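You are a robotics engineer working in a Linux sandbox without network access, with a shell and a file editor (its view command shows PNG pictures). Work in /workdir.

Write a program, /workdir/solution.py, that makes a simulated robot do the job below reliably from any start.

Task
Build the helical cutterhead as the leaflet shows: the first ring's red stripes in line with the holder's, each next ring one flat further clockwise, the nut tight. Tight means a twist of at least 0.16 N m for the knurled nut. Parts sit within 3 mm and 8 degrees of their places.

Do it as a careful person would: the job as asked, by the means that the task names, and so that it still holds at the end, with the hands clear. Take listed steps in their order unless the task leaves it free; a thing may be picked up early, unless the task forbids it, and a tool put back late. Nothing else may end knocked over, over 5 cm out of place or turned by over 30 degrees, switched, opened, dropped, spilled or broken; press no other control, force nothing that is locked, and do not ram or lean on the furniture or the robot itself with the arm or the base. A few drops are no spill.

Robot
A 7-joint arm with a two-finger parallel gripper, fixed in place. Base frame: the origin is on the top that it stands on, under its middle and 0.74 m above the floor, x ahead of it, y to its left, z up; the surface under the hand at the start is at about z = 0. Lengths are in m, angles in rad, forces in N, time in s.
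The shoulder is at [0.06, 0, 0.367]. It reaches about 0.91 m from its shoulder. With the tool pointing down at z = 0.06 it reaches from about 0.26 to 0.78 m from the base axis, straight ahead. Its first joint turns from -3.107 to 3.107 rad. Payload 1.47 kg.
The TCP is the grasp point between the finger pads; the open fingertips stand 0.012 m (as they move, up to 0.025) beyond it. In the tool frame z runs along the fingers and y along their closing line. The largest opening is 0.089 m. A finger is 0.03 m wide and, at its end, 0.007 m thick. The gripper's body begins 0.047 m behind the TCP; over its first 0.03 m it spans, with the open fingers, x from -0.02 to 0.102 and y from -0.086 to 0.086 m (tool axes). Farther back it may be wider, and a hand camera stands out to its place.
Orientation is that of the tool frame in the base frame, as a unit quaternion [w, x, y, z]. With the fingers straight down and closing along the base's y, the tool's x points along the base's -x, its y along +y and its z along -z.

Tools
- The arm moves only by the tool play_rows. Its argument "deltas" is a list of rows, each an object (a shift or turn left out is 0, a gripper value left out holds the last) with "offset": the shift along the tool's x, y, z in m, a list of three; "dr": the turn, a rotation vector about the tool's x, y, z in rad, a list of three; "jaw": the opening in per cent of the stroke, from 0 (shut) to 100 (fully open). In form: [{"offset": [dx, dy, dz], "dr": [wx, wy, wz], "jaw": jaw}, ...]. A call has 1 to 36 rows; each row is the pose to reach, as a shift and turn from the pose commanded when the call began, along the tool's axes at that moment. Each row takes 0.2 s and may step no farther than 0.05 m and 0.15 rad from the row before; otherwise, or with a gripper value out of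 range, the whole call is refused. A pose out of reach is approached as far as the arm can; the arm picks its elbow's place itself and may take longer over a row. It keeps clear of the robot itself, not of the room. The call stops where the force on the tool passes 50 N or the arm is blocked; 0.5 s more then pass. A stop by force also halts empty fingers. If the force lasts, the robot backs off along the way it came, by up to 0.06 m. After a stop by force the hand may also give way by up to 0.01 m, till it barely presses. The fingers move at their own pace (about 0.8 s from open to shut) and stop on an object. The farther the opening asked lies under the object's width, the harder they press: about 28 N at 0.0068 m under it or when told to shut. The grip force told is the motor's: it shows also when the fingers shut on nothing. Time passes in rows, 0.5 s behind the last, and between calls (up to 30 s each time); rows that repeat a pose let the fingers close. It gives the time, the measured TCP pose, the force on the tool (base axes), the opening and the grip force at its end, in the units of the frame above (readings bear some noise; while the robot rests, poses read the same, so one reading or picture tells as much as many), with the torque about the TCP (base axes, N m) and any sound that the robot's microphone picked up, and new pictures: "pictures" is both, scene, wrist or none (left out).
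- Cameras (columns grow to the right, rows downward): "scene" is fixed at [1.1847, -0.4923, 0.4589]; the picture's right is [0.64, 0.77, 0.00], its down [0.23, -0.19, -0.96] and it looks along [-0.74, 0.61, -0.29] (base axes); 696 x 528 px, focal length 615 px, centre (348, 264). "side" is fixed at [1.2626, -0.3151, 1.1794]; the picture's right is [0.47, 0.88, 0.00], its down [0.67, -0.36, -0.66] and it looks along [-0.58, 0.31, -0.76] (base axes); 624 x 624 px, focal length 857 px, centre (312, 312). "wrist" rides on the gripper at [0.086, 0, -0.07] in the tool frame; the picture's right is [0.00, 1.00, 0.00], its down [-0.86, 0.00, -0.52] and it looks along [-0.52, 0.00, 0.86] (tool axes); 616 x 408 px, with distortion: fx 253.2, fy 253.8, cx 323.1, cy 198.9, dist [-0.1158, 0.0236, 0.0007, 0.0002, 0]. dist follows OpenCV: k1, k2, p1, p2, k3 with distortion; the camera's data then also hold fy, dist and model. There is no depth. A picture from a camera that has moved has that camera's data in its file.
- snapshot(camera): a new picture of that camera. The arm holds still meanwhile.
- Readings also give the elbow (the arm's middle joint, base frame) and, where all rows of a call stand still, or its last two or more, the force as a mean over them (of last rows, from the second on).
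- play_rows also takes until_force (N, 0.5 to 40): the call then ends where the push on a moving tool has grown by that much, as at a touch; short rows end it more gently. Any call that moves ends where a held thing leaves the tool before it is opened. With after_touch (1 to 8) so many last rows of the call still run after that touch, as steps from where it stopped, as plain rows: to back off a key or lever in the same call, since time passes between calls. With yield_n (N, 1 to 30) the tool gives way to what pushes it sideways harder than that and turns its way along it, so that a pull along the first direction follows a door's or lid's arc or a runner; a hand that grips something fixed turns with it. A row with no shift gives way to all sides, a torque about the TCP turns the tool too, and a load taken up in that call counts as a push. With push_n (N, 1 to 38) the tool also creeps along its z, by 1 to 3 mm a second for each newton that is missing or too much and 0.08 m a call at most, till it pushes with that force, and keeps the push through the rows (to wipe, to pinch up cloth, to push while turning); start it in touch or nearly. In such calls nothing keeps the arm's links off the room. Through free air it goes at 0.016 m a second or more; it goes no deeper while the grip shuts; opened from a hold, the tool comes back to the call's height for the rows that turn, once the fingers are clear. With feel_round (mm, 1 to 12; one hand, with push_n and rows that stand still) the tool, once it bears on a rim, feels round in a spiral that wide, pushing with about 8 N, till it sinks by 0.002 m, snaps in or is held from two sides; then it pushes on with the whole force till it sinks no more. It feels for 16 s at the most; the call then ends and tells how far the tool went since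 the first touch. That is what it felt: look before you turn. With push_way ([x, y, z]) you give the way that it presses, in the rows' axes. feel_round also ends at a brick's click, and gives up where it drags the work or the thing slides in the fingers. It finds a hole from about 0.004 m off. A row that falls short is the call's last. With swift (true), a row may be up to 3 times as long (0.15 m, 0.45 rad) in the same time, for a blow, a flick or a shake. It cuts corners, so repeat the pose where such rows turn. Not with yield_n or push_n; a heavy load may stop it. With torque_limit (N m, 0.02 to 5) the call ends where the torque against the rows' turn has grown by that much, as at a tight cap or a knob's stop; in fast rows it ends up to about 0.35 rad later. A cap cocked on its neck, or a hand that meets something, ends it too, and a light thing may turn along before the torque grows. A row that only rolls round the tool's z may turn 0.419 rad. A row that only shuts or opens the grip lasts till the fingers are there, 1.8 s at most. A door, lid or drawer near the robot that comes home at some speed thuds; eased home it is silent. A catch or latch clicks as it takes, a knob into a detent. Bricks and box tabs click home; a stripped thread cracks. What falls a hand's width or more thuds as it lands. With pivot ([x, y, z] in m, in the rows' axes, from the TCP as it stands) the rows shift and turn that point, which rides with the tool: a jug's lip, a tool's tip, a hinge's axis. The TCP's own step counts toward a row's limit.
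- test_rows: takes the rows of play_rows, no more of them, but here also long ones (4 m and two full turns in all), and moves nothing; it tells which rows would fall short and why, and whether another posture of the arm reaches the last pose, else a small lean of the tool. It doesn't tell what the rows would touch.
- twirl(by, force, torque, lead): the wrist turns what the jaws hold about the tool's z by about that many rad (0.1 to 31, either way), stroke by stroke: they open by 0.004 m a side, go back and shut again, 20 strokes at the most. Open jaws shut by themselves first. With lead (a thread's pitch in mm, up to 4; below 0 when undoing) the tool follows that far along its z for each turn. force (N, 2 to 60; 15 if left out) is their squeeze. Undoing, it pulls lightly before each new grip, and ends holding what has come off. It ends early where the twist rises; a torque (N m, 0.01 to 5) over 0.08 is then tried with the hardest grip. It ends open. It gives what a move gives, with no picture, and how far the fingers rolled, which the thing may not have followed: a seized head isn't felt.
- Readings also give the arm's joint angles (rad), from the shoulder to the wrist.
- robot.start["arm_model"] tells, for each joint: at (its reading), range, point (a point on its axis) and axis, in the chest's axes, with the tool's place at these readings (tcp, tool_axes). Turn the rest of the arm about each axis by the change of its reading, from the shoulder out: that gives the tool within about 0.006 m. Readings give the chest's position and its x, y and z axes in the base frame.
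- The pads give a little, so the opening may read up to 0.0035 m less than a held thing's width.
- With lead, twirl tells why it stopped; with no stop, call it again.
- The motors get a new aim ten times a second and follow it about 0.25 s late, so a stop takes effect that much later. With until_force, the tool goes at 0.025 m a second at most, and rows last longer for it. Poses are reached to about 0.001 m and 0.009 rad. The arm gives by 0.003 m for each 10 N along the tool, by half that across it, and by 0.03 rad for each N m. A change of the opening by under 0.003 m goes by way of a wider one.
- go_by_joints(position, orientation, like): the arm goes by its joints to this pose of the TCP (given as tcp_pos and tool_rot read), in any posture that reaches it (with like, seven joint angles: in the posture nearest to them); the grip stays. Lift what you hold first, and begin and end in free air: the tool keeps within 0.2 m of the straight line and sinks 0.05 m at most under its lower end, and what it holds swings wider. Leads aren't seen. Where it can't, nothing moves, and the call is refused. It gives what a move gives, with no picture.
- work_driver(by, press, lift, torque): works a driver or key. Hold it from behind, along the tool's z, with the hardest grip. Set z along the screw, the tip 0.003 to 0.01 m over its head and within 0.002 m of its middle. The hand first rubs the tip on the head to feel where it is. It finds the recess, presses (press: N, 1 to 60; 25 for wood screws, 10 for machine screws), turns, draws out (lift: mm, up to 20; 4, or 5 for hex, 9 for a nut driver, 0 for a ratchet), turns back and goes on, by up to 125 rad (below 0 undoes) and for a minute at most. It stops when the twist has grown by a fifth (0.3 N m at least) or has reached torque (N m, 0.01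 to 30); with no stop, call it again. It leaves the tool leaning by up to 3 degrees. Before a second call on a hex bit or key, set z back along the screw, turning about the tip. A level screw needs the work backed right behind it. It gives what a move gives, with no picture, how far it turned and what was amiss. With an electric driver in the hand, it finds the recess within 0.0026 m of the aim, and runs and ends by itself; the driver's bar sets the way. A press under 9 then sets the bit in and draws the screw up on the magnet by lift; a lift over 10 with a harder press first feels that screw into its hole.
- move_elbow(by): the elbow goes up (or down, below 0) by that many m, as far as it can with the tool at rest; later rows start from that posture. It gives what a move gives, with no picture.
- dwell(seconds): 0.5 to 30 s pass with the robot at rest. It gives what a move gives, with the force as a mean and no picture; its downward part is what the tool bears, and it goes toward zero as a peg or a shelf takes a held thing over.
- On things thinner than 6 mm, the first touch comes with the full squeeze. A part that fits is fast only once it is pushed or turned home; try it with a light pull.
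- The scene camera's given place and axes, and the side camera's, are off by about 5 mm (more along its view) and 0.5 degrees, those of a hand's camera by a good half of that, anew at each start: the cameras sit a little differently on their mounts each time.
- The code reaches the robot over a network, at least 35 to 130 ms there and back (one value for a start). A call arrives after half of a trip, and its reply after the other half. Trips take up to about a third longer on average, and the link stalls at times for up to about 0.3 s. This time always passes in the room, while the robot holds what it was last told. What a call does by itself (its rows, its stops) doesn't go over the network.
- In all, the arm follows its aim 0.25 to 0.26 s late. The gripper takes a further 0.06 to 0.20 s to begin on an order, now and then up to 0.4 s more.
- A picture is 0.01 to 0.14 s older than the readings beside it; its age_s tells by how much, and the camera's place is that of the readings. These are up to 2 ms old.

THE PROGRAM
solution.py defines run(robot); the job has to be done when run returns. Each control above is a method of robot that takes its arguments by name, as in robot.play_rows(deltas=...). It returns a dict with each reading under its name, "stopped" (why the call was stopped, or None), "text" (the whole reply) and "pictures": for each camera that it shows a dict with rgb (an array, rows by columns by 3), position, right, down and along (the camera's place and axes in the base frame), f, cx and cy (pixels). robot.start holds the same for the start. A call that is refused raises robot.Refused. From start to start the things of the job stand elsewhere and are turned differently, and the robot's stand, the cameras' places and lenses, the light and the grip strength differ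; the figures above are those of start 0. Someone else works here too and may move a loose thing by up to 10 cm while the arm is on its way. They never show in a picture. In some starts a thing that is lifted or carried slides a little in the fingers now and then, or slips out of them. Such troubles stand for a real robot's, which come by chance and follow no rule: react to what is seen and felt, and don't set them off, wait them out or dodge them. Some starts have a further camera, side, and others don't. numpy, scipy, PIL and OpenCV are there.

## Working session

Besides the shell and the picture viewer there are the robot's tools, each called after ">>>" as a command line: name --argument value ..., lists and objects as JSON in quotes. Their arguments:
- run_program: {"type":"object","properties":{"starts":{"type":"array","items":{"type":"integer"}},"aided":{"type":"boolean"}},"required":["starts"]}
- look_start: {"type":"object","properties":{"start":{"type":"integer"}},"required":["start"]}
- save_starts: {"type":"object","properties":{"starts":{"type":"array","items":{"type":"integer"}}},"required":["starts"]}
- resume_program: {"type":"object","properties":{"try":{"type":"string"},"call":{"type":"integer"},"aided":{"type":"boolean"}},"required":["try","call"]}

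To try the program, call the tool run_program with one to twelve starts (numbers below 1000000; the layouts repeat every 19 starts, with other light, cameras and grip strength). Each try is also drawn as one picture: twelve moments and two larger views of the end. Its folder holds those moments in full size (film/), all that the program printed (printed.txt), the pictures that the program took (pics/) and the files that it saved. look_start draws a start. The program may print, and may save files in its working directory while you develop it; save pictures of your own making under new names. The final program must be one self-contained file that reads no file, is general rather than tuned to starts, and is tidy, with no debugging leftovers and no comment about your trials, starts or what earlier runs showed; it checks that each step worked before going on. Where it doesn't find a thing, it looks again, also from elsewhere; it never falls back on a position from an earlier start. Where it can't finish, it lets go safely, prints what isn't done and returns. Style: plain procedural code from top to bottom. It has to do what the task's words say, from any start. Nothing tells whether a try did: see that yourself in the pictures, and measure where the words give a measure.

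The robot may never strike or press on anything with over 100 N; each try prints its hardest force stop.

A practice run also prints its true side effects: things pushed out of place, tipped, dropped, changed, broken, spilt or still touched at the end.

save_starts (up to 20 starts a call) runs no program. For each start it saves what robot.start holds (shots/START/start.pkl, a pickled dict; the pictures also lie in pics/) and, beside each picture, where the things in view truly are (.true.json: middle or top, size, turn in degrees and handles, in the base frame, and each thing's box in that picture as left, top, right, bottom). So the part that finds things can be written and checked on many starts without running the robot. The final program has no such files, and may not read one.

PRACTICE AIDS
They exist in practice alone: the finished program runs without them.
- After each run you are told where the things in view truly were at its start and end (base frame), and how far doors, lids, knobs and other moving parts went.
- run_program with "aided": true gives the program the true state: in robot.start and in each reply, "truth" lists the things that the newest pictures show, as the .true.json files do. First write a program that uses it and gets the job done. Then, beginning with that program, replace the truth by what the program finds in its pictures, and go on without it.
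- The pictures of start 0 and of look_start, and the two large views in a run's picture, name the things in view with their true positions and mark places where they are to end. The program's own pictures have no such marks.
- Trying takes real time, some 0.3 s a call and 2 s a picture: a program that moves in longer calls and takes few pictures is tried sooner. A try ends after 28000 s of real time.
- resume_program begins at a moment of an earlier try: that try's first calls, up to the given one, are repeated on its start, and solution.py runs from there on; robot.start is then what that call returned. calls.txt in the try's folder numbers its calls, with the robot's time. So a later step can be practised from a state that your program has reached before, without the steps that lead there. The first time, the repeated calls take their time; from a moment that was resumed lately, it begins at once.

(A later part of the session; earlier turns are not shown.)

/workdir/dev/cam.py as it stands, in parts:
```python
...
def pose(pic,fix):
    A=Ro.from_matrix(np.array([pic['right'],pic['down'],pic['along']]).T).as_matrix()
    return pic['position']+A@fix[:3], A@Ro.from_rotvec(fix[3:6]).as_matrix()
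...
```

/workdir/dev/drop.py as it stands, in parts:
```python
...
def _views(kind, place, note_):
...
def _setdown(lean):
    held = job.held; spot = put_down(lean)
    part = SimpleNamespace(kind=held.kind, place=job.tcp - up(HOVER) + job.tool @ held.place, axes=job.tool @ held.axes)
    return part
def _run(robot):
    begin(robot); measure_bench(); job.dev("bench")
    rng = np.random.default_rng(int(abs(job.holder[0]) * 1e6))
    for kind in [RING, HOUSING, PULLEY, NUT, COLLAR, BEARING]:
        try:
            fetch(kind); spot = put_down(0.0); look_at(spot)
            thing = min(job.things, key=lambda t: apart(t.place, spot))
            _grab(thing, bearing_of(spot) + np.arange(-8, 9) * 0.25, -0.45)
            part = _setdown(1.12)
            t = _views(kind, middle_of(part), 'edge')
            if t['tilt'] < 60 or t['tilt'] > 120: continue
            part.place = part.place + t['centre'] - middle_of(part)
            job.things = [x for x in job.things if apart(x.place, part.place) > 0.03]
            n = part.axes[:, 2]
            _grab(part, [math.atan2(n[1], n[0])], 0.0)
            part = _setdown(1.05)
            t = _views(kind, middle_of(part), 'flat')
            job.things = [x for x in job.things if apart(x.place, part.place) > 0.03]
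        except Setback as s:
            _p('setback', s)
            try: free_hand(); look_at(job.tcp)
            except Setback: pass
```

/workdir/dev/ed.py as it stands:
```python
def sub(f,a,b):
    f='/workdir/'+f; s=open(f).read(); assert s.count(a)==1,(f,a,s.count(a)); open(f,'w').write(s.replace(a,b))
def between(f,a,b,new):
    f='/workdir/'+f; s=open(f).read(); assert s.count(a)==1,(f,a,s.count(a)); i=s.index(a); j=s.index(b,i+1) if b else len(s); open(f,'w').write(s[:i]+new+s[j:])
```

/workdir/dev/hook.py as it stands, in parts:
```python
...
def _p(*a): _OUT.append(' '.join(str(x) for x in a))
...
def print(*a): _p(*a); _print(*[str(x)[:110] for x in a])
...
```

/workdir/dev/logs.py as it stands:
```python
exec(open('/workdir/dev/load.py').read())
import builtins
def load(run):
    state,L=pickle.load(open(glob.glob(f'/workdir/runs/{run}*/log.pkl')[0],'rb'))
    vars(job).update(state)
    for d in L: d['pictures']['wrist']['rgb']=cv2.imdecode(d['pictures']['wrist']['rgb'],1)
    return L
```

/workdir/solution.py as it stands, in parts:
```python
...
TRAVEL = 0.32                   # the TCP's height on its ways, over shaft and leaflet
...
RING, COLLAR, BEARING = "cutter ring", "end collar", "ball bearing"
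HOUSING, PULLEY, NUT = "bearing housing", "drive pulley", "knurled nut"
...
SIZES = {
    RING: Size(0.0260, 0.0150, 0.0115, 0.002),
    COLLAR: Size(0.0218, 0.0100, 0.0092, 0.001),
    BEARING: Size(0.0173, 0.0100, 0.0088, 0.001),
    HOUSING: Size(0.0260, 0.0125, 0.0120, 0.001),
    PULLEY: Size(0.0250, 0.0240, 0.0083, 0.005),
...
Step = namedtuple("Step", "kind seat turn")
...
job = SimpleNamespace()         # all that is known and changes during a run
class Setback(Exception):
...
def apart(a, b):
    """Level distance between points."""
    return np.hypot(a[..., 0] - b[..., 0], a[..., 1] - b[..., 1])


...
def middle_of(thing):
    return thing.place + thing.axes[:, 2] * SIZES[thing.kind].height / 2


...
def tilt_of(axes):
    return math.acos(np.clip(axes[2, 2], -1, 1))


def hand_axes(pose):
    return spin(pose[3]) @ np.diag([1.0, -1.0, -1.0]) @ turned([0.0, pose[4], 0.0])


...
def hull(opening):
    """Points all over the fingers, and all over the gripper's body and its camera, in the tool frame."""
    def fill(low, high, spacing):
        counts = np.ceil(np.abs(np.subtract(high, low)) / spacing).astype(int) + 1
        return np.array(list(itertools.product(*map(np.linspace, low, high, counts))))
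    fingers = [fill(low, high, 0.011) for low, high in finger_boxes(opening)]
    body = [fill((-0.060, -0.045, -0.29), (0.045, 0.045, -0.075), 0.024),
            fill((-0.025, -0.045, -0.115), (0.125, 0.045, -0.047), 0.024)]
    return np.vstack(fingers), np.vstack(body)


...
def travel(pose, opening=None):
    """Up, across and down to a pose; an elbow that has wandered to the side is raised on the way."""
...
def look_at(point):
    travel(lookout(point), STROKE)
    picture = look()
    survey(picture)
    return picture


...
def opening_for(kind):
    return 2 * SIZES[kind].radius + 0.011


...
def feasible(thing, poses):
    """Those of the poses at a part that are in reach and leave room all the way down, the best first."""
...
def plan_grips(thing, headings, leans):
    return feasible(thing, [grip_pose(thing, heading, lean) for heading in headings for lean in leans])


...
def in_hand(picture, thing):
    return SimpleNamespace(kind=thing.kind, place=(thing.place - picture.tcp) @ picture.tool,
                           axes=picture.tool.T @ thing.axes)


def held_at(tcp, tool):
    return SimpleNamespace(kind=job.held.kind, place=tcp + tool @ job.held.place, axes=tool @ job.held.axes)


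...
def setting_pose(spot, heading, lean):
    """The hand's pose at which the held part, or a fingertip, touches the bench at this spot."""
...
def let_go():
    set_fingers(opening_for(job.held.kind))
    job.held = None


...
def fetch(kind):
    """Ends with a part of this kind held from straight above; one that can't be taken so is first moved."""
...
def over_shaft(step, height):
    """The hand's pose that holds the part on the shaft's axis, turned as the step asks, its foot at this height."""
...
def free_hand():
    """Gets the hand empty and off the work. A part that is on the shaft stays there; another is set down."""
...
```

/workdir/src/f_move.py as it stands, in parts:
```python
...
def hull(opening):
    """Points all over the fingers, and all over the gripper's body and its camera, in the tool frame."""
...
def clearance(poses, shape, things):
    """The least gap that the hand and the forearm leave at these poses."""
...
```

View /workdir/view/a.png

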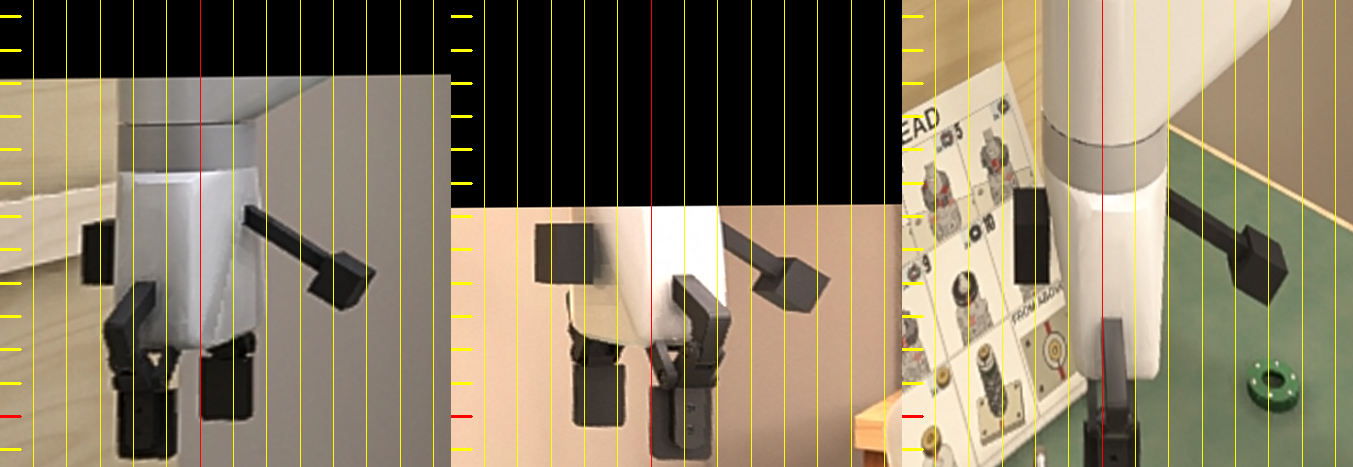

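View /workdir/view/b.png

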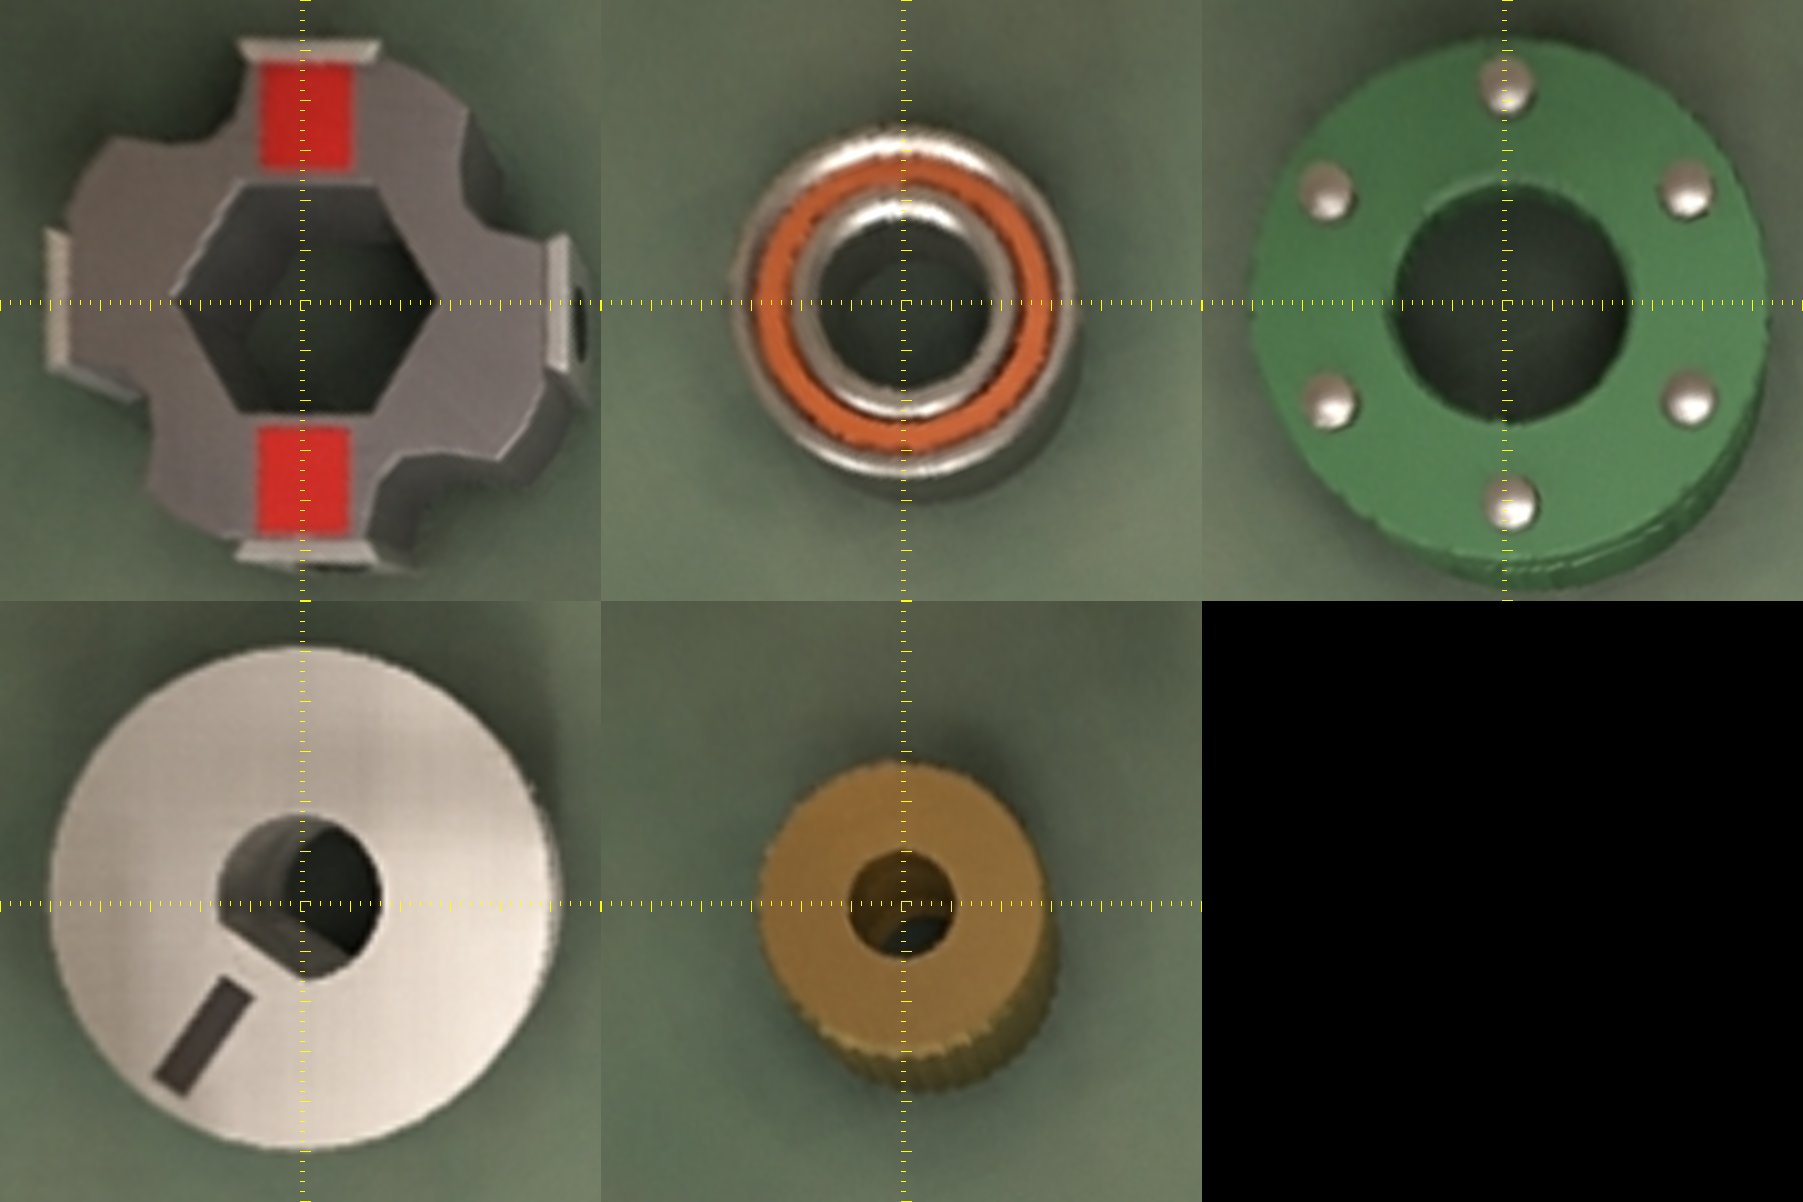

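```bash
cd /workdir && cat > /tmp/e4.py <<'EOF'
exec(open('/workdir/dev/ed.py').read())
sub('src/e_room.py','''            fill((-0.025, -0.045, -0.115), (0.125, 0.045, -0.047), 0.024)]''',
'''            fill((-0.028, -0.048, -0.075), (0.028, 0.048, -0.047), 0.024),
            fill((0.045, -0.040, -0.125), (0.114, 0.040, -0.059), 0.024)]''')
sub('dev/drop.py','np.arange(-8, 9) * 0.25, -0.45)','np.arange(-8, 9) * 0.25, -0.6)')
sub('dev/drop.py','_setdown(1.12)','_setdown(0.97)')
sub('dev/drop.py','[math.atan2(n[1], n[0])], 0.0)\n            part = _setdown(1.05)','[math.atan2(n[1], n[0]) + math.pi], 0.0)\n            part = _setdown(0.9)')
open('/workdir/dev/drop.py','a').write('''
    for i in range(10):
        kinds = [t.kind for t in job.things if t.kind in (RING, NUT, BEARING, COLLAR) and t.score > 0.8]
        if not kinds: break
        kind = kinds[rng.integers(len(kinds))]
        try:
            fetch(kind)
            start = job.pose.copy()
            goal = over_shaft(Step(kind, 0, None), TRAVEL)
            share = 1 - min(rng.uniform(0.05, 0.085) / apart(start, goal), 1)
            p = start + (goal - start) * share; p[2] = TRAVEL
            travel(p); let_go(); job.robot.dwell(seconds=1.5); look_at(p)
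            T = [t for t in job.reply['truth'] if t['name'] == kind and apart(np.array(t['centre']), p) < 0.1 and (t['tilt'] > 3 or t['foot_top_z'][0] > 0.004)]
            if T: _views(kind, np.array(min(T, key=lambda t: apart(np.array(t['centre']), p))['centre']), 'drop')
            job.things = [x for x in job.things if x.score > 0.8]
        except Setback as s:
            _p('setback', s)
            try: free_hand(); look_at(job.tcp)
            except Setback: pass
''')
EOF
python3 /tmp/e4.py; cat src/*.py dev/hook.py dev/drop.py > solution.py
```

```text
Traceback (most recent call last):
  File "/tmp/e4.py", line 2, in <module>
    sub('src/e_room.py','''            fill((-0.025, -0.045, -0.115), (0.125, 0.045, -0.047), 0.024)]''',
    ~~~^^^^^^^^^^^^^^^^^^^^^^^^^^^^^^^^^^^^^^^^^^^^^^^^^^^^^^^^^^^^^^^^^^^^^^^^^^^^^^^^^^^^^^^^^^^^^^^^^^
    '''            fill((-0.028, -0.048, -0.075), (0.028, 0.048, -0.047), 0.024),
    ^^^^^^^^^^^^^^^^^^^^^^^^^^^^^^^^^^^^^^^^^^^^^^^^^^^^^^^^^^^^^^^^^^^^^^^^^^^^^
                fill((0.045, -0.040, -0.125), (0.114, 0.040, -0.059), 0.024)]''')
                ^^^^^^^^^^^^^^^^^^^^^^^^^^^^^^^^^^^^^^^^^^^^^^^^^^^^^^^^^^^^^^^^^
  File "<string>", line 2, in sub
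AssertionError: ('/workdir/src/e_room.py', '            fill((-0.025, -0.045, -0.115), (0.125, 0.045, -0.047), 0.024)]', 0)
```

>>> run_program --starts '[1,7,9,11,17]' --aided true

```text
start 1: the program ran to its end; ended at 476 s after 273 calls; force stops 0; side effects: none; picture: runs/018_start1/film.png
truly, at the start (base frame, m): cutter ring middle [0.36, 0.257, 0.008], turned 65.0 degrees; cutter ring middle [0.336, 0.172, 0.008], turned 72.0 degrees; cutter ring middle [0.172, 0.235, 0.008], turned 165.0 degrees; cutter ring middle [0.332, 0.348, 0.008], turned 109.0 degrees; cutter ring middle [0.24, 0.341, 0.008], turned 11.0 degrees; cutter ring middle [0.173, 0.454, 0.008], turned -46.0 degrees; cutter ring middle [0.308, 0.436, 0.008], turned -179.0 degrees; end collar middle [0.673, 0.355, 0.005], turned 172.0 degrees; ball bearing middle [0.76, 0.257, 0.005], turned -4.0 degrees; bearing housing middle [0.489, 0.226, 0.007], turned -48.0 degrees; drive pulley middle [0.655, 0.442, 0.012], turned 152.0 degrees; knurled nut middle [0.771, 0.377, 0.007], turned 107.0 degrees
truly, at the end (base frame, m): cutter ring middle [0.54, 0.13, 0.008], turned 15.0 degrees; cutter ring middle [0.336, 0.172, 0.008], turned 72.0 degrees; cutter ring middle [0.172, 0.235, 0.008], turned 165.0 degrees; cutter ring middle [0.332, 0.348, 0.008], turned 109.0 degrees; cutter ring middle [0.24, 0.341, 0.008], turned 11.0 degrees; cutter ring middle [0.173, 0.454, 0.008], turned -46.0 degrees; cutter ring middle [0.308, 0.436, 0.008], turned -179.0 degrees; end collar middle [0.461, 0.198, 0.005], turned 125.0 degrees; ball bearing middle [0.67, 0.069, 0.005], turned -84.0 degrees; bearing housing middle [0.631, 0.167, 0.007], turned -58.0 degrees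; drive pulley middle [0.44, -0.003, 0.012], turned -141.0 degrees; knurled nut middle [0.581, -0.021, 0.007], turned 102.0 degrees
real 325 s, cpu 36 s, robot 476 s, calls 273

start 7: the program ran to its end; ended at 426 s after 240 calls; force stops 0; side effects: none; picture: runs/018_start7/film.png
truly, at the start (base frame, m): cutter ring middle [0.589, 0.165, 0.008], turned 73.0 degrees; cutter ring middle [0.369, 0.06, 0.008], turned 63.0 degrees; cutter ring middle [0.166, 0.199, 0.008], turned 123.0 degrees; cutter ring middle [0.344, 0.236, 0.008], turned -95.0 degrees; cutter ring middle [0.284, 0.122, 0.008], turned -12.0 degrees; cutter ring middle [0.144, 0.329, 0.008], turned -93.0 degrees; cutter ring middle [0.244, 0.284, 0.008], turned 179.0 degrees; end collar middle [0.713, 0.125, 0.005], turned -36.0 degrees; ball bearing middle [0.455, 0.067, 0.005], turned 105.0 degrees; bearing housing middle [0.653, 0.333, 0.007], turned -45.0 degrees; drive pulley middle [0.764, 0.331, 0.012], turned -163.0 degrees; knurled nut middle [0.54, 0.359, 0.007], turned 29.0 degrees; leaflet middle [0.493, 0.511, 0.133], turned 2.0 degrees
truly, at the end (base frame, m): cutter ring middle [0.621, 0.046, 0.008], turned 100.0 degrees; cutter ring middle [0.369, 0.06, 0.008], turned 63.0 degrees; cutter ring middle [0.166, 0.199, 0.008], turned 123.0 degrees; cutter ring middle [0.344, 0.236, 0.008], turned -95.0 degrees; cutter ring middle [0.284, 0.122, 0.008], turned -12.0 degrees; cutter ring middle [0.144, 0.329, 0.008], turned -93.0 degrees; cutter ring middle [0.244, 0.284, 0.008], turned 179.0 degrees; end collar middle [0.669, -0.049, 0.005], turned -41.0 degrees; ball bearing middle [0.43, -0.121, 0.005], turned 105.0 degrees; bearing housing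 middle [0.541, 0.11, 0.007], turned -115.0 degrees; drive pulley middle [0.531, 0.0, 0.012], turned -150.0 degrees; knurled nut middle [0.631, 0.151, 0.007], turned 136.0 degrees
real 282 s, cpu 36 s, robot 426 s, calls 240

start 9: the program ran to its end; ended at 480 s after 264 calls; force stops 0; side effects: none; picture: runs/018_start9/film.png
truly, at the start (base frame, m): cutter ring middle [0.462, 0.079, 0.008], turned -111.0 degrees; cutter ring middle [0.29, 0.002, 0.008], turned -11.0 degrees; cutter ring middle [0.166, 0.082, 0.008], turned 105.0 degrees; cutter ring middle [0.32, 0.285, 0.008], turned -48.0 degrees; cutter ring middle [0.176, 0.218, 0.008], turned 137.0 degrees; cutter ring middle [0.149, 0.431, 0.008], turned 93.0 degrees; cutter ring middle [0.282, 0.373, 0.008], turned -87.0 degrees; end collar middle [0.61, 0.261, 0.005], turned -69.0 degrees; ball bearing middle [0.714, 0.25, 0.005], turned 62.0 degrees; bearing housing middle [0.496, 0.36, 0.007], turned -162.0 degrees; drive pulley middle [0.612, 0.126, 0.012], turned 149.0 degrees; knurled nut middle [0.702, 0.328, 0.007], turned -78.0 degrees; leaflet middle [0.464, 0.521, 0.133], turned 0.0 degrees
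truly, at the end (base frame, m): cutter ring middle [0.551, 0.02, 0.008], turned -87.0 degrees; cutter ring middle [0.29, 0.002, 0.008], turned -11.0 degrees; cutter ring middle [0.166, 0.082, 0.008], turned 105.0 degrees; cutter ring middle [0.32, 0.285, 0.008], turned -48.0 degrees; cutter ring middle [0.176, 0.218, 0.008], turned 137.0 degrees; cutter ring middle [0.149, 0.431, 0.008], turned 93.0 degrees; cutter ring middle [0.282, 0.373, 0.008], turned -87.0 degrees; end collar middle [0.291, 0.17, 0.005], turned -85.0 degrees; ball bearing middle [0.641, -0.039, 0.005], turned 67.0 degrees; bearing housing middle [0.449, 0.035, 0.007], turned 174.0 degrees; drive pulley middle [0.612, 0.126, 0.012], turned 149.0 degrees; knurled nut middle [0.67, 0.04, 0.007], turned -20.0 degrees
real 331 s, cpu 34 s, robot 480 s, calls 264

start 11: the program ran to its end; ended at 457 s after 243 calls; force stops 0; side effects: none; picture: runs/018_start11/film.png
truly, at the start (base frame, m): cutter ring middle [0.407, 0.113, 0.008], turned 177.0 degrees; cutter ring middle [0.396, -0.045, 0.008], turned 1.0 degrees; cutter ring middle [0.223, 0.083, 0.008], turned 137.0 degrees; cutter ring middle [0.581, 0.271, 0.008], turned 22.0 degrees; cutter ring middle [0.321, 0.06, 0.008], turned -19.0 degrees; cutter ring middle [0.244, 0.219, 0.008], turned -134.0 degrees; cutter ring middle [0.35, 0.213, 0.008], turned -64.0 degrees; end collar middle [0.706, 0.009, 0.005], turned -20.0 degrees; ball bearing middle [0.729, 0.173, 0.005], turned -105.0 degrees; bearing housing middle [0.576, 0.043, 0.007], turned 166.0 degrees; drive pulley middle [0.779, -0.099, 0.012], turned 19.0 degrees; knurled nut middle [0.684, 0.09, 0.007], turned 5.0 degrees
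truly, at the end (base frame, m): cutter ring middle [0.539, -0.12, 0.008], turned 76.0 degrees; cutter ring middle [0.396, -0.045, 0.008], turned 1.0 degrees; cutter ring middle [0.223, 0.083, 0.008], turned 137.0 degrees; cutter ring middle [0.581, 0.271, 0.008], turned 22.0 degrees; cutter ring middle [0.321, 0.06, 0.008], turned -19.0 degrees; cutter ring middle [0.244, 0.219, 0.008], turned -134.0 degrees; cutter ring middle [0.35, 0.213, 0.008], turned -64.0 degrees; end collar middle [0.63, 0.01, 0.005], turned -45.0 degrees; ball bearing middle [0.44, -0.14, 0.005], turned 165.0 degrees; bearing housing middle [0.53, -0.01, 0.007], turned 143.0 degrees; drive pulley middle [0.64, -0.089, 0.012], turned 20.0 degrees; knurled nut middle [0.62, -0.19, 0.007], turned -24.0 degrees
real 311 s, cpu 38 s, robot 457 s, calls 243

start 17: the program ran to its end; ended at 465 s after 256 calls; force stops 0; side effects: none; picture: runs/018_start17/film.png
truly, at the start (base frame, m): cutter ring middle [0.41, 0.114, 0.008], turned 109.0 degrees; cutter ring middle [0.351, -0.051, 0.008], turned 51.0 degrees; cutter ring middle [0.238, -0.032, 0.008], turned 145.0 degrees; cutter ring middle [0.486, 0.252, 0.008], turned -65.0 degrees; cutter ring middle [0.325, 0.052, 0.008], turned -28.0 degrees; cutter ring middle [0.195, 0.331, 0.008], turned -115.0 degrees; cutter ring middle [0.336, 0.23, 0.008], turned 153.0 degrees; end collar middle [0.733, -0.008, 0.005], turned -142.0 degrees; ball bearing middle [0.71, 0.244, 0.005], turned 148.0 degrees; bearing housing middle [0.74, 0.106, 0.007], turned -41.0 degrees; drive pulley middle [0.877, 0.064, 0.012], turned -108.0 degrees; knurled nut middle [0.647, 0.245, 0.007], turned 22.0 degrees
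truly, at the end (base frame, m): cutter ring middle [0.468, -0.061, 0.008], turned -176.0 degrees; cutter ring middle [0.351, -0.051, 0.008], turned 51.0 degrees; cutter ring middle [0.238, -0.032, 0.008], turned 145.0 degrees; cutter ring middle [0.486, 0.252, 0.008], turned -65.0 degrees; cutter ring middle [0.325, 0.052, 0.008], turned -28.0 degrees; cutter ring middle [0.195, 0.331, 0.008], turned -115.0 degrees; cutter ring middle [0.336, 0.23, 0.008], turned 153.0 degrees; end collar middle [0.56, -0.109, 0.005], turned -136.0 degrees; ball bearing middle [0.541, -0.2, 0.005], turned 40.0 degrees; bearing housing middle [0.64, -0.078, 0.026], turned -98.0 degrees; drive pulley middle [0.64, -0.181, 0.012], turned -162.0 degrees; knurled nut middle [0.551, 0.001, 0.007], turned 2.0 degrees
real 317 s, cpu 36 s, robot 465 s, calls 256
```

```bash
cd /workdir && grep -h "SET\|^setback\|^views\|test:\|play_rows:" runs/018*/dev.txt | cut -c1-170
```

```text
setback there is no free place for the cutter ring
setback there is no free place for the bearing housing
setback there is no free place for the drive pulley
setback there is no free place for the knurled nut
setback there is no free place for the end collar
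setback there is no free place for the ball bearing
setback there is no free place for the cutter ring
setback there is no free place for the bearing housing
setback there is no free place for the drive pulley
setback there is no free place for the knurled nut
setback there is no free place for the end collar
setback there is no free place for the ball bearing
setback there is no free place for the cutter ring
SET 89 103 bearing housing | edge [0.64, -0.078, 0.026] 90 off [ 1.3  1.7 -0.6]
setback no grip
setback there is no free place for the drive pulley
setback there is no free place for the knurled nut
setback there is no free place for the end collar
setback there is no free place for the ball bearing
   [53 110s] play_rows: stopped in row 2: the held thing left the tool; the commanded pose is now the measured one
setback stopped in row 2: the held thing left the tool; the commanded pose is now the measured one
setback there is no free place for the bearing housing
setback there is no free place for the drive pulley
setback there is no free place for the knurled nut
setback there is no free place for the end collar
setback there is no free place for the ball bearing
setback there is no free place for the cutter ring
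SET 95 106 bearing housing | edge [0.379, 0.09, 0.026] 90 off [-0.6 -0.6 -1.6]
   [118] test: would fall short: row 5, 6, 7, 8 (row 5: joint 5 at its end (1 is at the shoulder); short by 0.023 m and 0.0 rad; another posture of the arm reaches the la
SET 125 136 bearing housing | flat [0.449, 0.035, 0.007] 0 off [ -0.8  -5.5 -12.9]
setback a pose was out of reach
setback there is no free place for the knurled nut
setback there is no free place for the end collar
setback there is no free place for the ball bearing
```

```bash
cd /workdir && grep -n -A10 "^def hull" src/e_room.py | cat -A | cut -c1-140 | tail -6; diff src/e_room.py src_bak3/e_room.py && echo same; grep -n "0.125" src/*.py
```

```text
same
src/f_move.py:26:            fill((-0.025, -0.045, -0.115), (0.125, 0.045, -0.047), 0.024)]
```

```bash
cd /workdir && sed -i "s#sub('src/e_room.py'#sub('src/f_move.py'#" /tmp/e4.py && python3 /tmp/e4.py && cat src/*.py dev/hook.py dev/drop.py > solution.py && python3 -m py_compile solution.py && cat > dev/t15.py <<'EOF'
exec(open('/workdir/dev/logs.py').read())
load('018_start1')
for kind in SIZES:
    th=SimpleNamespace(kind=kind,place=np.array([0.5,0.0,0.0]),axes=np.eye(3)); job.things=[]
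    g=plan_grips(th,np.arange(-8,9)*.25,[-0.6])
    job.held=in_hand(SimpleNamespace(tcp=g[0][:3],tool=hand_axes(g[0])),th)
    ps=[setting_pose(th.place,h,0.97) for h in np.arange(-6,7)*.3]
    f=feasible(job.held,ps); part=held_at(f[0][:3],hand_axes(f[0]))
    print(kind,len(g),len(f),middle_of(part),tilt_of(part.axes),clearance([f[0]],hull(opening_for(kind)),[]))
EOF
python3 dev/t15.py
```

```text
cutter ring 10 11 [0.5   0.    0.026] 1.57 0.01661864322105425
end collar 10 11 [0.5    0.     0.0223] 1.57 0.013556387511932767
ball bearing 10 11 [0.5    0.     0.0223] 1.57 0.014054025413212528
bearing housing 10 11 [0.5   0.    0.026] 1.57 0.016617846894343518
drive pulley 10 11 [0.5   0.    0.025] 1.57 0.015798819868187517
knurled nut 10 11 [0.5    0.     0.0223] 1.57 0.01424267633444427
```

>>> run_program --starts '[1,7,9,11,17]' --aided true

```text
start 1: the program ran to its end; ended at 734 s after 435 calls; force stops 0; side effects: none; picture: runs/019_start1/film.png
truly, at the start (base frame, m): cutter ring middle [0.36, 0.257, 0.008], turned 65.0 degrees; cutter ring middle [0.336, 0.172, 0.008], turned 72.0 degrees; cutter ring middle [0.172, 0.235, 0.008], turned 165.0 degrees; cutter ring middle [0.332, 0.348, 0.008], turned 109.0 degrees; cutter ring middle [0.24, 0.341, 0.008], turned 11.0 degrees; cutter ring middle [0.173, 0.454, 0.008], turned -46.0 degrees; cutter ring middle [0.308, 0.436, 0.008], turned -179.0 degrees; end collar middle [0.673, 0.355, 0.005], turned 172.0 degrees; ball bearing middle [0.76, 0.257, 0.005], turned -4.0 degrees; bearing housing middle [0.489, 0.226, 0.007], turned -48.0 degrees; drive pulley middle [0.655, 0.442, 0.012], turned 152.0 degrees; knurled nut middle [0.771, 0.377, 0.007], turned 107.0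 degrees
truly, at the end (base frame, m): cutter ring middle [0.614, 0.159, 0.008], turned -164.0 degrees; cutter ring middle [0.336, 0.172, 0.008], turned 72.0 degrees; cutter ring middle [0.172, 0.235, 0.008], turned 165.0 degrees; cutter ring middle [0.332, 0.348, 0.008], turned 109.0 degrees; cutter ring middle [0.24, 0.341, 0.008], turned 11.0 degrees; cutter ring middle [0.173, 0.454, 0.008], turned -46.0 degrees; cutter ring middle [0.308, 0.436, 0.008], turned -179.0 degrees; end collar middle [0.667, -0.008, 0.005], turned 96.0 degrees; ball bearing middle [0.337, 0.041, 0.005], turned 157.0 degrees; bearing housing middle [0.565, 0.039, 0.007], turned -76.0 degrees; drive pulley middle [0.655, 0.442, 0.012], turned 152.0 degrees; knurled nut middle [0.491, 0.124, 0.007], turned 109.0 degrees
real 469 s, cpu 38 s, robot 734 s, calls 435

start 7: the program ran to its end; ended at 679 s after 374 calls; force stops 0; side effects: none; picture: runs/019_start7/film.png
truly, at the start (base frame, m): cutter ring middle [0.589, 0.165, 0.008], turned 73.0 degrees; cutter ring middle [0.369, 0.06, 0.008], turned 63.0 degrees; cutter ring middle [0.166, 0.199, 0.008], turned 123.0 degrees; cutter ring middle [0.344, 0.236, 0.008], turned -95.0 degrees; cutter ring middle [0.284, 0.122, 0.008], turned -12.0 degrees; cutter ring middle [0.144, 0.329, 0.008], turned -93.0 degrees; cutter ring middle [0.244, 0.284, 0.008], turned 179.0 degrees; end collar middle [0.713, 0.125, 0.005], turned -36.0 degrees; ball bearing middle [0.455, 0.067, 0.005], turned 105.0 degrees; bearing housing middle [0.653, 0.333, 0.007], turned -45.0 degrees; drive pulley middle [0.764, 0.331, 0.012], turned -163.0 degrees; knurled nut middle [0.54, 0.359, 0.007], turned 29.0 degrees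; leaflet middle [0.493, 0.511, 0.133], turned 2.0 degrees
truly, at the end (base frame, m): 
Traceback (most recent call last):
  File "solution.py", line 1222, in run
    try: _run(_Robot(robot))
         ~~~~^^^^^^^^^^^^^^^
  File "solution.py", line 1261, in _run
    if t['tilt'] < 60 or t['tilt'] > 120: continue
       ~^^^^^^^^
TypeError: 'NoneType' object is not subscriptable

real 434 s, cpu 37 s, robot 679 s, calls 374

start 9: the program ran to its end; ended at 1345 s after 774 calls; force stops 0; side effects: ch ring5 was dropped, not set down; ch collar was dropped, not set down; ch ring2 was dropped, not set down; ch nut was dropped, not set down; ch ring4 was dropped, not set down; ch ring6 was dropped, not set down; picture: runs/019_start9/film.png
truly, at the start (base frame, m): cutter ring middle [0.462, 0.079, 0.008], turned -111.0 degrees; cutter ring middle [0.29, 0.002, 0.008], turned -11.0 degrees; cutter ring middle [0.166, 0.082, 0.008], turned 105.0 degrees; cutter ring middle [0.32, 0.285, 0.008], turned -48.0 degrees; cutter ring middle [0.176, 0.218, 0.008], turned 137.0 degrees; cutter ring middle [0.149, 0.431, 0.008], turned 93.0 degrees; cutter ring middle [0.282, 0.373, 0.008], turned -87.0 degrees; end collar middle [0.61, 0.261, 0.005], turned -69.0 degrees; ball bearing middle [0.714, 0.25, 0.005], turned 62.0 degrees; bearing housing middle [0.496, 0.36, 0.007], turned -162.0 degrees; drive pulley middle [0.612, 0.126, 0.012], turned 149.0 degrees; knurled nut middle [0.702, 0.328, 0.007], turned -78.0 degrees; leaflet middle [0.464, 0.521, 0.133], turned 0.0 degrees
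truly, at the end (base frame, m): cutter ring middle [0.625, 0.02, 0.008], turned -88.0 degrees; cutter ring middle [0.434, 0.212, 0.024], turned 143.0 degrees; cutter ring middle [0.166, 0.082, 0.008], turned 105.0 degrees; cutter ring middle [0.411, 0.319, 0.008], turned -55.0 degrees; cutter ring middle [0.427, 0.291, 0.023], turned -149.0 degrees; cutter ring middle [0.358, 0.299, 0.008], turned 118.0 degrees; cutter ring middle [0.482, 0.323, 0.008], turned -67.0 degrees; end collar middle [0.513, 0.199, 0.021], turned -13.0 degrees; ball bearing middle [0.488, -0.1, 0.005], turned 28.0 degrees; bearing housing middle [0.454, 0.057, 0.007], turned -109.0 degrees; drive pulley middle [0.613, -0.119, 0.012], turned 35.0 degrees; knurled nut middle [0.892, 0.166, 0.007], turned -140.0 degrees; leaflet middle [0.464, 0.521, 0.133], turned 0.0 degrees
real 812 s, cpu 76 s, robot 1345 s, calls 774

start 11: the program ran to its end; ended at 1110 s after 627 calls; force stops 0; side effects: ch ring4 was dropped, not set down; ch ring2 was dropped, not set down; ch nut was dropped, not set down; ch ring6 was dropped, not set down; ch ring5 was dropped, not set down; ch collar was dropped, not set down; picture: runs/019_start11/film.png
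truly, at the start (base frame, m): cutter ring middle [0.407, 0.113, 0.008], turned 177.0 degrees; cutter ring middle [0.396, -0.045, 0.008], turned 1.0 degrees; cutter ring middle [0.223, 0.083, 0.008], turned 137.0 degrees; cutter ring middle [0.581, 0.271, 0.008], turned 22.0 degrees; cutter ring middle [0.321, 0.06, 0.008], turned -19.0 degrees; cutter ring middle [0.244, 0.219, 0.008], turned -134.0 degrees; cutter ring middle [0.35, 0.213, 0.008], turned -64.0 degrees; end collar middle [0.706, 0.009, 0.005], turned -20.0 degrees; ball bearing middle [0.729, 0.173, 0.005], turned -105.0 degrees; bearing housing middle [0.576, 0.043, 0.007], turned 166.0 degrees; drive pulley middle [0.779, -0.099, 0.012], turned 19.0 degrees; knurled nut middle [0.684, 0.09, 0.007], turned 5.0 degrees
truly, at the end (base frame, m): cutter ring middle [0.616, -0.149, 0.008], turned 75.0 degrees; cutter ring middle [0.487, 0.018, 0.008], turned 2.0 degrees; cutter ring middle [0.223, 0.083, 0.008], turned 137.0 degrees; cutter ring middle [0.563, 0.295, 0.008], turned -56.0 degrees; cutter ring middle [0.41, 0.098, 0.025], turned -41.0 degrees; cutter ring middle [0.485, 0.158, 0.039], turned -153.0 degrees; cutter ring middle [0.481, 0.161, 0.024], turned -66.0 degrees; end collar middle [0.537, -0.093, 0.016], turned -133.0 degrees; ball bearing middle [0.846, -0.02, 0.005], turned 133.0 degrees; bearing housing middle [0.473, -0.133, 0.007], turned 91.0 degrees; drive pulley middle [0.779, -0.099, 0.012], turned 19.0 degrees; knurled nut middle [0.553, -0.098, 0.007], turned -177.0 degrees; leaflet middle [0.514, 0.422, 0.133], turned 1.0 degrees
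real 674 s, cpu 69 s, robot 1110 s, calls 627

start 17: the program ran to its end; ended at 993 s after 565 calls; force stops 0; side effects: ch ring5 was dropped, not set down; ch nut was dropped, not set down; ch collar was dropped, not set down; ch ring1 was dropped, not set down; ch ring7 was dropped, not set down; picture: runs/019_start17/film.png
truly, at the start (base frame, m): cutter ring middle [0.41, 0.114, 0.008], turned 109.0 degrees; cutter ring middle [0.351, -0.051, 0.008], turned 51.0 degrees; cutter ring middle [0.238, -0.032, 0.008], turned 145.0 degrees; cutter ring middle [0.486, 0.252, 0.008], turned -65.0 degrees; cutter ring middle [0.325, 0.052, 0.008], turned -28.0 degrees; cutter ring middle [0.195, 0.331, 0.008], turned -115.0 degrees; cutter ring middle [0.336, 0.23, 0.008], turned 153.0 degrees; end collar middle [0.733, -0.008, 0.005], turned -142.0 degrees; ball bearing middle [0.71, 0.244, 0.005], turned 148.0 degrees; bearing housing middle [0.74, 0.106, 0.007], turned -41.0 degrees; drive pulley middle [0.877, 0.064, 0.012], turned -108.0 degrees; knurled nut middle [0.647, 0.245, 0.007], turned 22.0 degrees
truly, at the end (base frame, m): cutter ring middle [0.145, 0.114, 0.008], turned 150.0 degrees; cutter ring middle [0.351, -0.051, 0.008], turned 51.0 degrees; cutter ring middle [0.238, -0.032, 0.008], turned 145.0 degrees; cutter ring middle [0.586, -0.118, 0.008], turned -103.0 degrees; cutter ring middle [0.479, 0.132, 0.024], turned 165.0 degrees; cutter ring middle [0.195, 0.331, 0.008], turned -115.0 degrees; cutter ring middle [0.443, 0.218, 0.008], turned -42.0 degrees; end collar middle [0.496, 0.055, 0.005], turned -144.0 degrees; ball bearing middle [0.526, -0.046, 0.005], turned -73.0 degrees; bearing housing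 middle [0.615, 0.001, 0.007], turned -86.0 degrees; drive pulley middle [0.877, 0.064, 0.012], turned -108.0 degrees; knurled nut middle [0.427, 0.017, 0.007], turned -93.0 degrees; leaflet middle [0.516, 0.41, 0.133], turned -1.0 degrees
real 627 s, cpu 72 s, robot 993 s, calls 565
```

```bash
cd /workdir && grep "SET\|^setback\|^views\|test:\|play_rows:" runs/019*/dev.txt | cut -c10-170
```

```text
start1/dev.txt:SET 59 73 cutter ring | edge [0.54, 0.131, 0.026] 90 off [-1.5 -0.  -1.5]
start1/dev.txt:SET 85 99 cutter ring | flat [0.614, 0.159, 0.008] 180 off [ -4.2  -0.2 -16.2]
start1/dev.txt:SET 130 146 bearing housing | edge [0.489, 0.043, 0.026] 90 off [-0.8  2.3  1.1]
start1/dev.txt:SET 159 173 bearing housing | flat [0.565, 0.039, 0.007] 180 off [ -4.3  -2.3 -13.6]
start1/dev.txt:setback the drive pulley isn't where it was seen
start1/dev.txt:SET 231 247 knurled nut | edge [0.491, 0.124, 0.007] 0 off [ 20.8   5.5 -15.3]
start1/dev.txt:SET 279 293 end collar | edge [0.671, 0.07, 0.022] 90 off [2.5 0.8 1. ]
start1/dev.txt:SET 305 321 end collar | flat [0.667, -0.008, 0.005] 180 off [ -2.3   0.8 -12.3]
start1/dev.txt:SET 370 379 ball bearing | edge [0.414, 0.076, 0.018] 90 off [ 5.9 -3.7 -4.8]
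start1/dev.txt:   [388] test: would fall short: row 8 (row 8: the arm would meet the robot's body; short by 0.019 m and 0.0 rad; another posture of the arm reach
start1/dev.txt:views a pose was out of reach
start1/dev.txt:SET 394 395 ball bearing | flat None None off None
start1/dev.txt:setback a pose was out of reach
start1/dev.txt:setback a pose was out of reach
start1/dev.txt:setback a pose was out of reach
start1/dev.txt:setback a pose was out of reach
start1/dev.txt:setback a pose was out of reach
start1/dev.txt:setback a pose was out of reach
start1/dev.txt:setback a pose was out of reach
start1/dev.txt:setback a pose was out of reach
start1/dev.txt:setback a pose was out of reach
start1/dev.txt:setback a pose was out of reach
start11/dev.txt:SET 59 73 cutter ring | edge [0.54, -0.12, 0.026] 90 off [0.2 0.5 0.7]
start11/dev.txt:SET 85 99 cutter ring | flat [0.616, -0.149, 0.008] 180 off [ -2.9   0.9 -13.5]
start11/dev.txt:SET 131 148 bearing housing | edge [0.51, -0.05, 0.026] 90 off [ 0.5 -0.4  0.3]
start11/dev.txt:   [157] test: would fall short: row 8 (row 8: joint 5 at its end (1 is at the shoulder); short by 0.019 m and 0.0 rad; another posture of the ar
start11/dev.txt:SET 163 179 bearing housing | flat [0.473, -0.133, 0.007] 180 off [ -6.3  -3.4 -13.6]
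start11/dev.txt:setback the drive pulley isn't where it was seen
start11/dev.txt:SET 222 237 knurled nut | edge [0.529, -0.031, 0.015] 90 off [-1.3 -0.8 -7.5]
start11/dev.txt:SET 249 268 knurled nut | flat [0.611, -0.038, 0.007] 180 off [-8.3  0.8 -9.1]
start11/dev.txt:SET 300 310 end collar | edge [0.369, -0.149, 0.022] 90 off [-0.8  0.1 -1.1]
start11/dev.txt:SET 323 333 end collar | flat [0.289, -0.158, 0.005] 180 off [ -0.8   1.6 -11.4]
start11/dev.txt:SET 367 384 ball bearing | edge [0.519, 0.001, 0.018] 90 off [-1.   1.3 -4. ]
start11/dev.txt:SET 396 410 ball bearing | flat [0.669, 0.04, 0.005] 180 off [-0.4 -0.5 -8.8]
start11/dev.txt:SET 426 437 cutter ring | drop [0.563, 0.295, 0.008] 180 off [0. 0. 0.]
start11/dev.txt:SET 454 469 cutter ring | drop [0.481, 0.16, 0.024] 0 off [0. 0. 0.]
start11/dev.txt:SET 487 495 cutter ring | drop [0.41, 0.098, 0.025] 90 off [0. 0. 0.]
start11/dev.txt:SET 560 575 cutter ring | drop [0.487, 0.018, 0.008] 180 off [0. 0. 0.]
start11/dev.txt:setback the end collar isn't where it was seen
start11/dev.txt:setback the end collar isn't where it was seen
start11/dev.txt:SET 613 627 cutter ring | drop [0.485, 0.158, 0.039] 0 off [0. 0. 0.]
start17/dev.txt:SET 59 73 cutter ring | edge [0.511, -0.08, 0.026] 90 off [ 1.6 -0.  -0.2]
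start17/dev.txt:SET 85 99 cutter ring | flat [0.586, -0.118, 0.008] 180 off [ -3.6   2.2 -14.1]
start17/dev.txt:SET 131 146 bearing housing | edge [0.54, -0.002, 0.026] 90 off [-0.8 -1.8 -0.8]
start17/dev.txt:SET 158 172 bearing housing | flat [0.615, 0.001, 0.007] 180 off [ -5.    0.9 -13.7]
start17/dev.txt:setback the drive pulley isn't where it was seen
start17/dev.txt:SET 214 230 knurled nut | edge [0.438, 0.059, 0.007] 0 off [-32.3 138.2 -16.3]
start17/dev.txt:views a pose was out of reach
start17/dev.txt:SET 264 268 end collar | edge [0.541, -0.209, 0.022] 90 off [1.4 0.2 0.1]
start17/dev.txt:SET 281 295 end collar | flat [0.457, -0.207, 0.005] 180 off [ -3.2   3.3 -14.8]
start17/dev.txt:SET 328 343 ball bearing | edge [0.51, -0.007, 0.017] 90 off [ 0.2  3.7 -6.2]
start17/dev.txt:   [352] test: would fall short: row 8 (row 8: joint 5 at its end (1 is at the shoulder); short by 0.042 m and 0.0 rad; another posture of the ar
start17/dev.txt:SET 358 374 ball bearing | flat [0.469, -0.078, 0.005] 180 off [ -1.6   2.4 -10.2]
start17/dev.txt:SET 503 517 cutter ring | drop [0.478, 0.133, 0.024] 0 off [0. 0. 0.]
start17/dev.txt:SET 535 549 cutter ring | drop [0.479, 0.132, 0.024] 0 off [0. 0. 0.]
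start7/dev.txt:SET 59 73 cutter ring | edge [0.622, -0.022, 0.025] 90 off [ 3.1  7.8 -2.7]
start7/dev.txt:SET 85 100 cutter ring | flat [0.537, -0.019, 0.008] 180 off [ -5.    0.9 -15.2]
start7/dev.txt:SET 131 145 bearing housing | edge [0.62, 0.133, 0.026] 90 off [ 1.   2.6 -0.2]
start7/dev.txt:SET 158 174 bearing housing | flat [0.545, 0.082, 0.007] 180 off [ -5.1   1.4 -13.8]
start7/dev.txt:setback the drive pulley isn't where it was seen
start7/dev.txt:SET 219 233 knurled nut | edge [0.621, 0.152, 0.015] 90 off [ 0.5  2.5 -7.8]
start7/dev.txt:SET 245 259 knurled nut | flat [0.628, 0.236, 0.007] 180 off [-3.4 -4.  -8.5]
start7/dev.txt:SET 291 305 end collar | edge [0.658, -0.057, 0.022] 90 off [-2.9  2.8 -0.7]
start7/dev.txt:SET 317 331 end collar | flat None None off None
start7/dev.txt:   [358] test: would fall short: row 8 (row 8: the arm would meet the robot's body; short by 0.014 m and 0.0 rad; another posture of the arm reach
start7/dev.txt:SET 364 374 ball bearing | edge None None off None
start9/dev.txt:SET 60 74 cutter ring | edge [0.551, 0.02, 0.026] 90 off [ 1.9  0.4 -0.7]
start9/dev.txt:SET 86 100 cutter ring | flat [0.625, 0.02, 0.008] 180 off [ -4.   -0.8 -15.1]
start9/dev.txt:SET 135 145 bearing housing | edge [0.38, 0.09, 0.026] 90 off [-1.3  0.3 -1.3]
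start9/dev.txt:SET 157 166 bearing housing | flat [0.454, 0.057, 0.007] 180 off [ -6.2  -1.8 -13.9]
start9/dev.txt:SET 198 212 drive pulley | edge [0.532, -0.117, 0.025] 90 off [ 1.   1.5 -0.5]
start9/dev.txt:SET 224 238 drive pulley | flat [0.613, -0.119, 0.012] 180 off [ -6.7   0.9 -13.6]
start9/dev.txt:SET 286 300 knurled nut | edge [0.685, 0.116, 0.007] 0 off [ 25.3  -4.4 -14.8]
start9/dev.txt:SET 333 347 end collar | edge [0.655, 0.21, 0.022] 90 off [24.5 -0.3  0.2]
start9/dev.txt:SET 359 373 end collar | flat [0.587, 0.117, 0.005] 180 off [ -3.7  -0.7 -12.5]
start9/dev.txt:SET 406 421 ball bearing | edge [0.53, -0.027, 0.018] 90 off [ 1.4 -5.6 -1.5]
start9/dev.txt:   [430] test: would fall short: row 8 (row 8: joint 5 at its end (1 is at the shoulder); short by 0.031 m and 0.0 rad; another posture of the arm
start9/dev.txt:views a pose was out of reach
start9/dev.txt:SET 437 447 ball bearing | flat [0.488, -0.1, 0.005] 180 off [ -1.2   1.4 -10. ]
start9/dev.txt:SET 468 482 cutter ring | drop [0.437, 0.301, 0.018] 26 off [0. 0. 0.]
start9/dev.txt:SET 498 512 end collar | drop [0.513, 0.199, 0.021] 180 off [0. 0. 0.]
start9/dev.txt:SET 529 543 cutter ring | drop [0.467, 0.326, 0.018] 154 off [0. 0. 0.]
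start9/dev.txt:setback a finger met something beside the cutter ring
start9/dev.txt:SET 571 585 cutter ring | drop [0.482, 0.323, 0.008] 180 off [0. 0. 0.]
start9/dev.txt:SET 603 618 cutter ring | drop [0.441, 0.173, 0.017] 22 off [0. 0. 0.]
start9/dev.txt:SET 636 651 cutter ring | drop [0.412, 0.319, 0.008] 180 off [0. 0. 0.]
start9/dev.txt:SET 689 705 cutter ring | drop [0.432, 0.213, 0.024] 0 off [0. 0. 0.]
start9/dev.txt:SET 741 757 cutter ring | drop [0.434, 0.212, 0.024] 0 off [0. 0. 0.]
```

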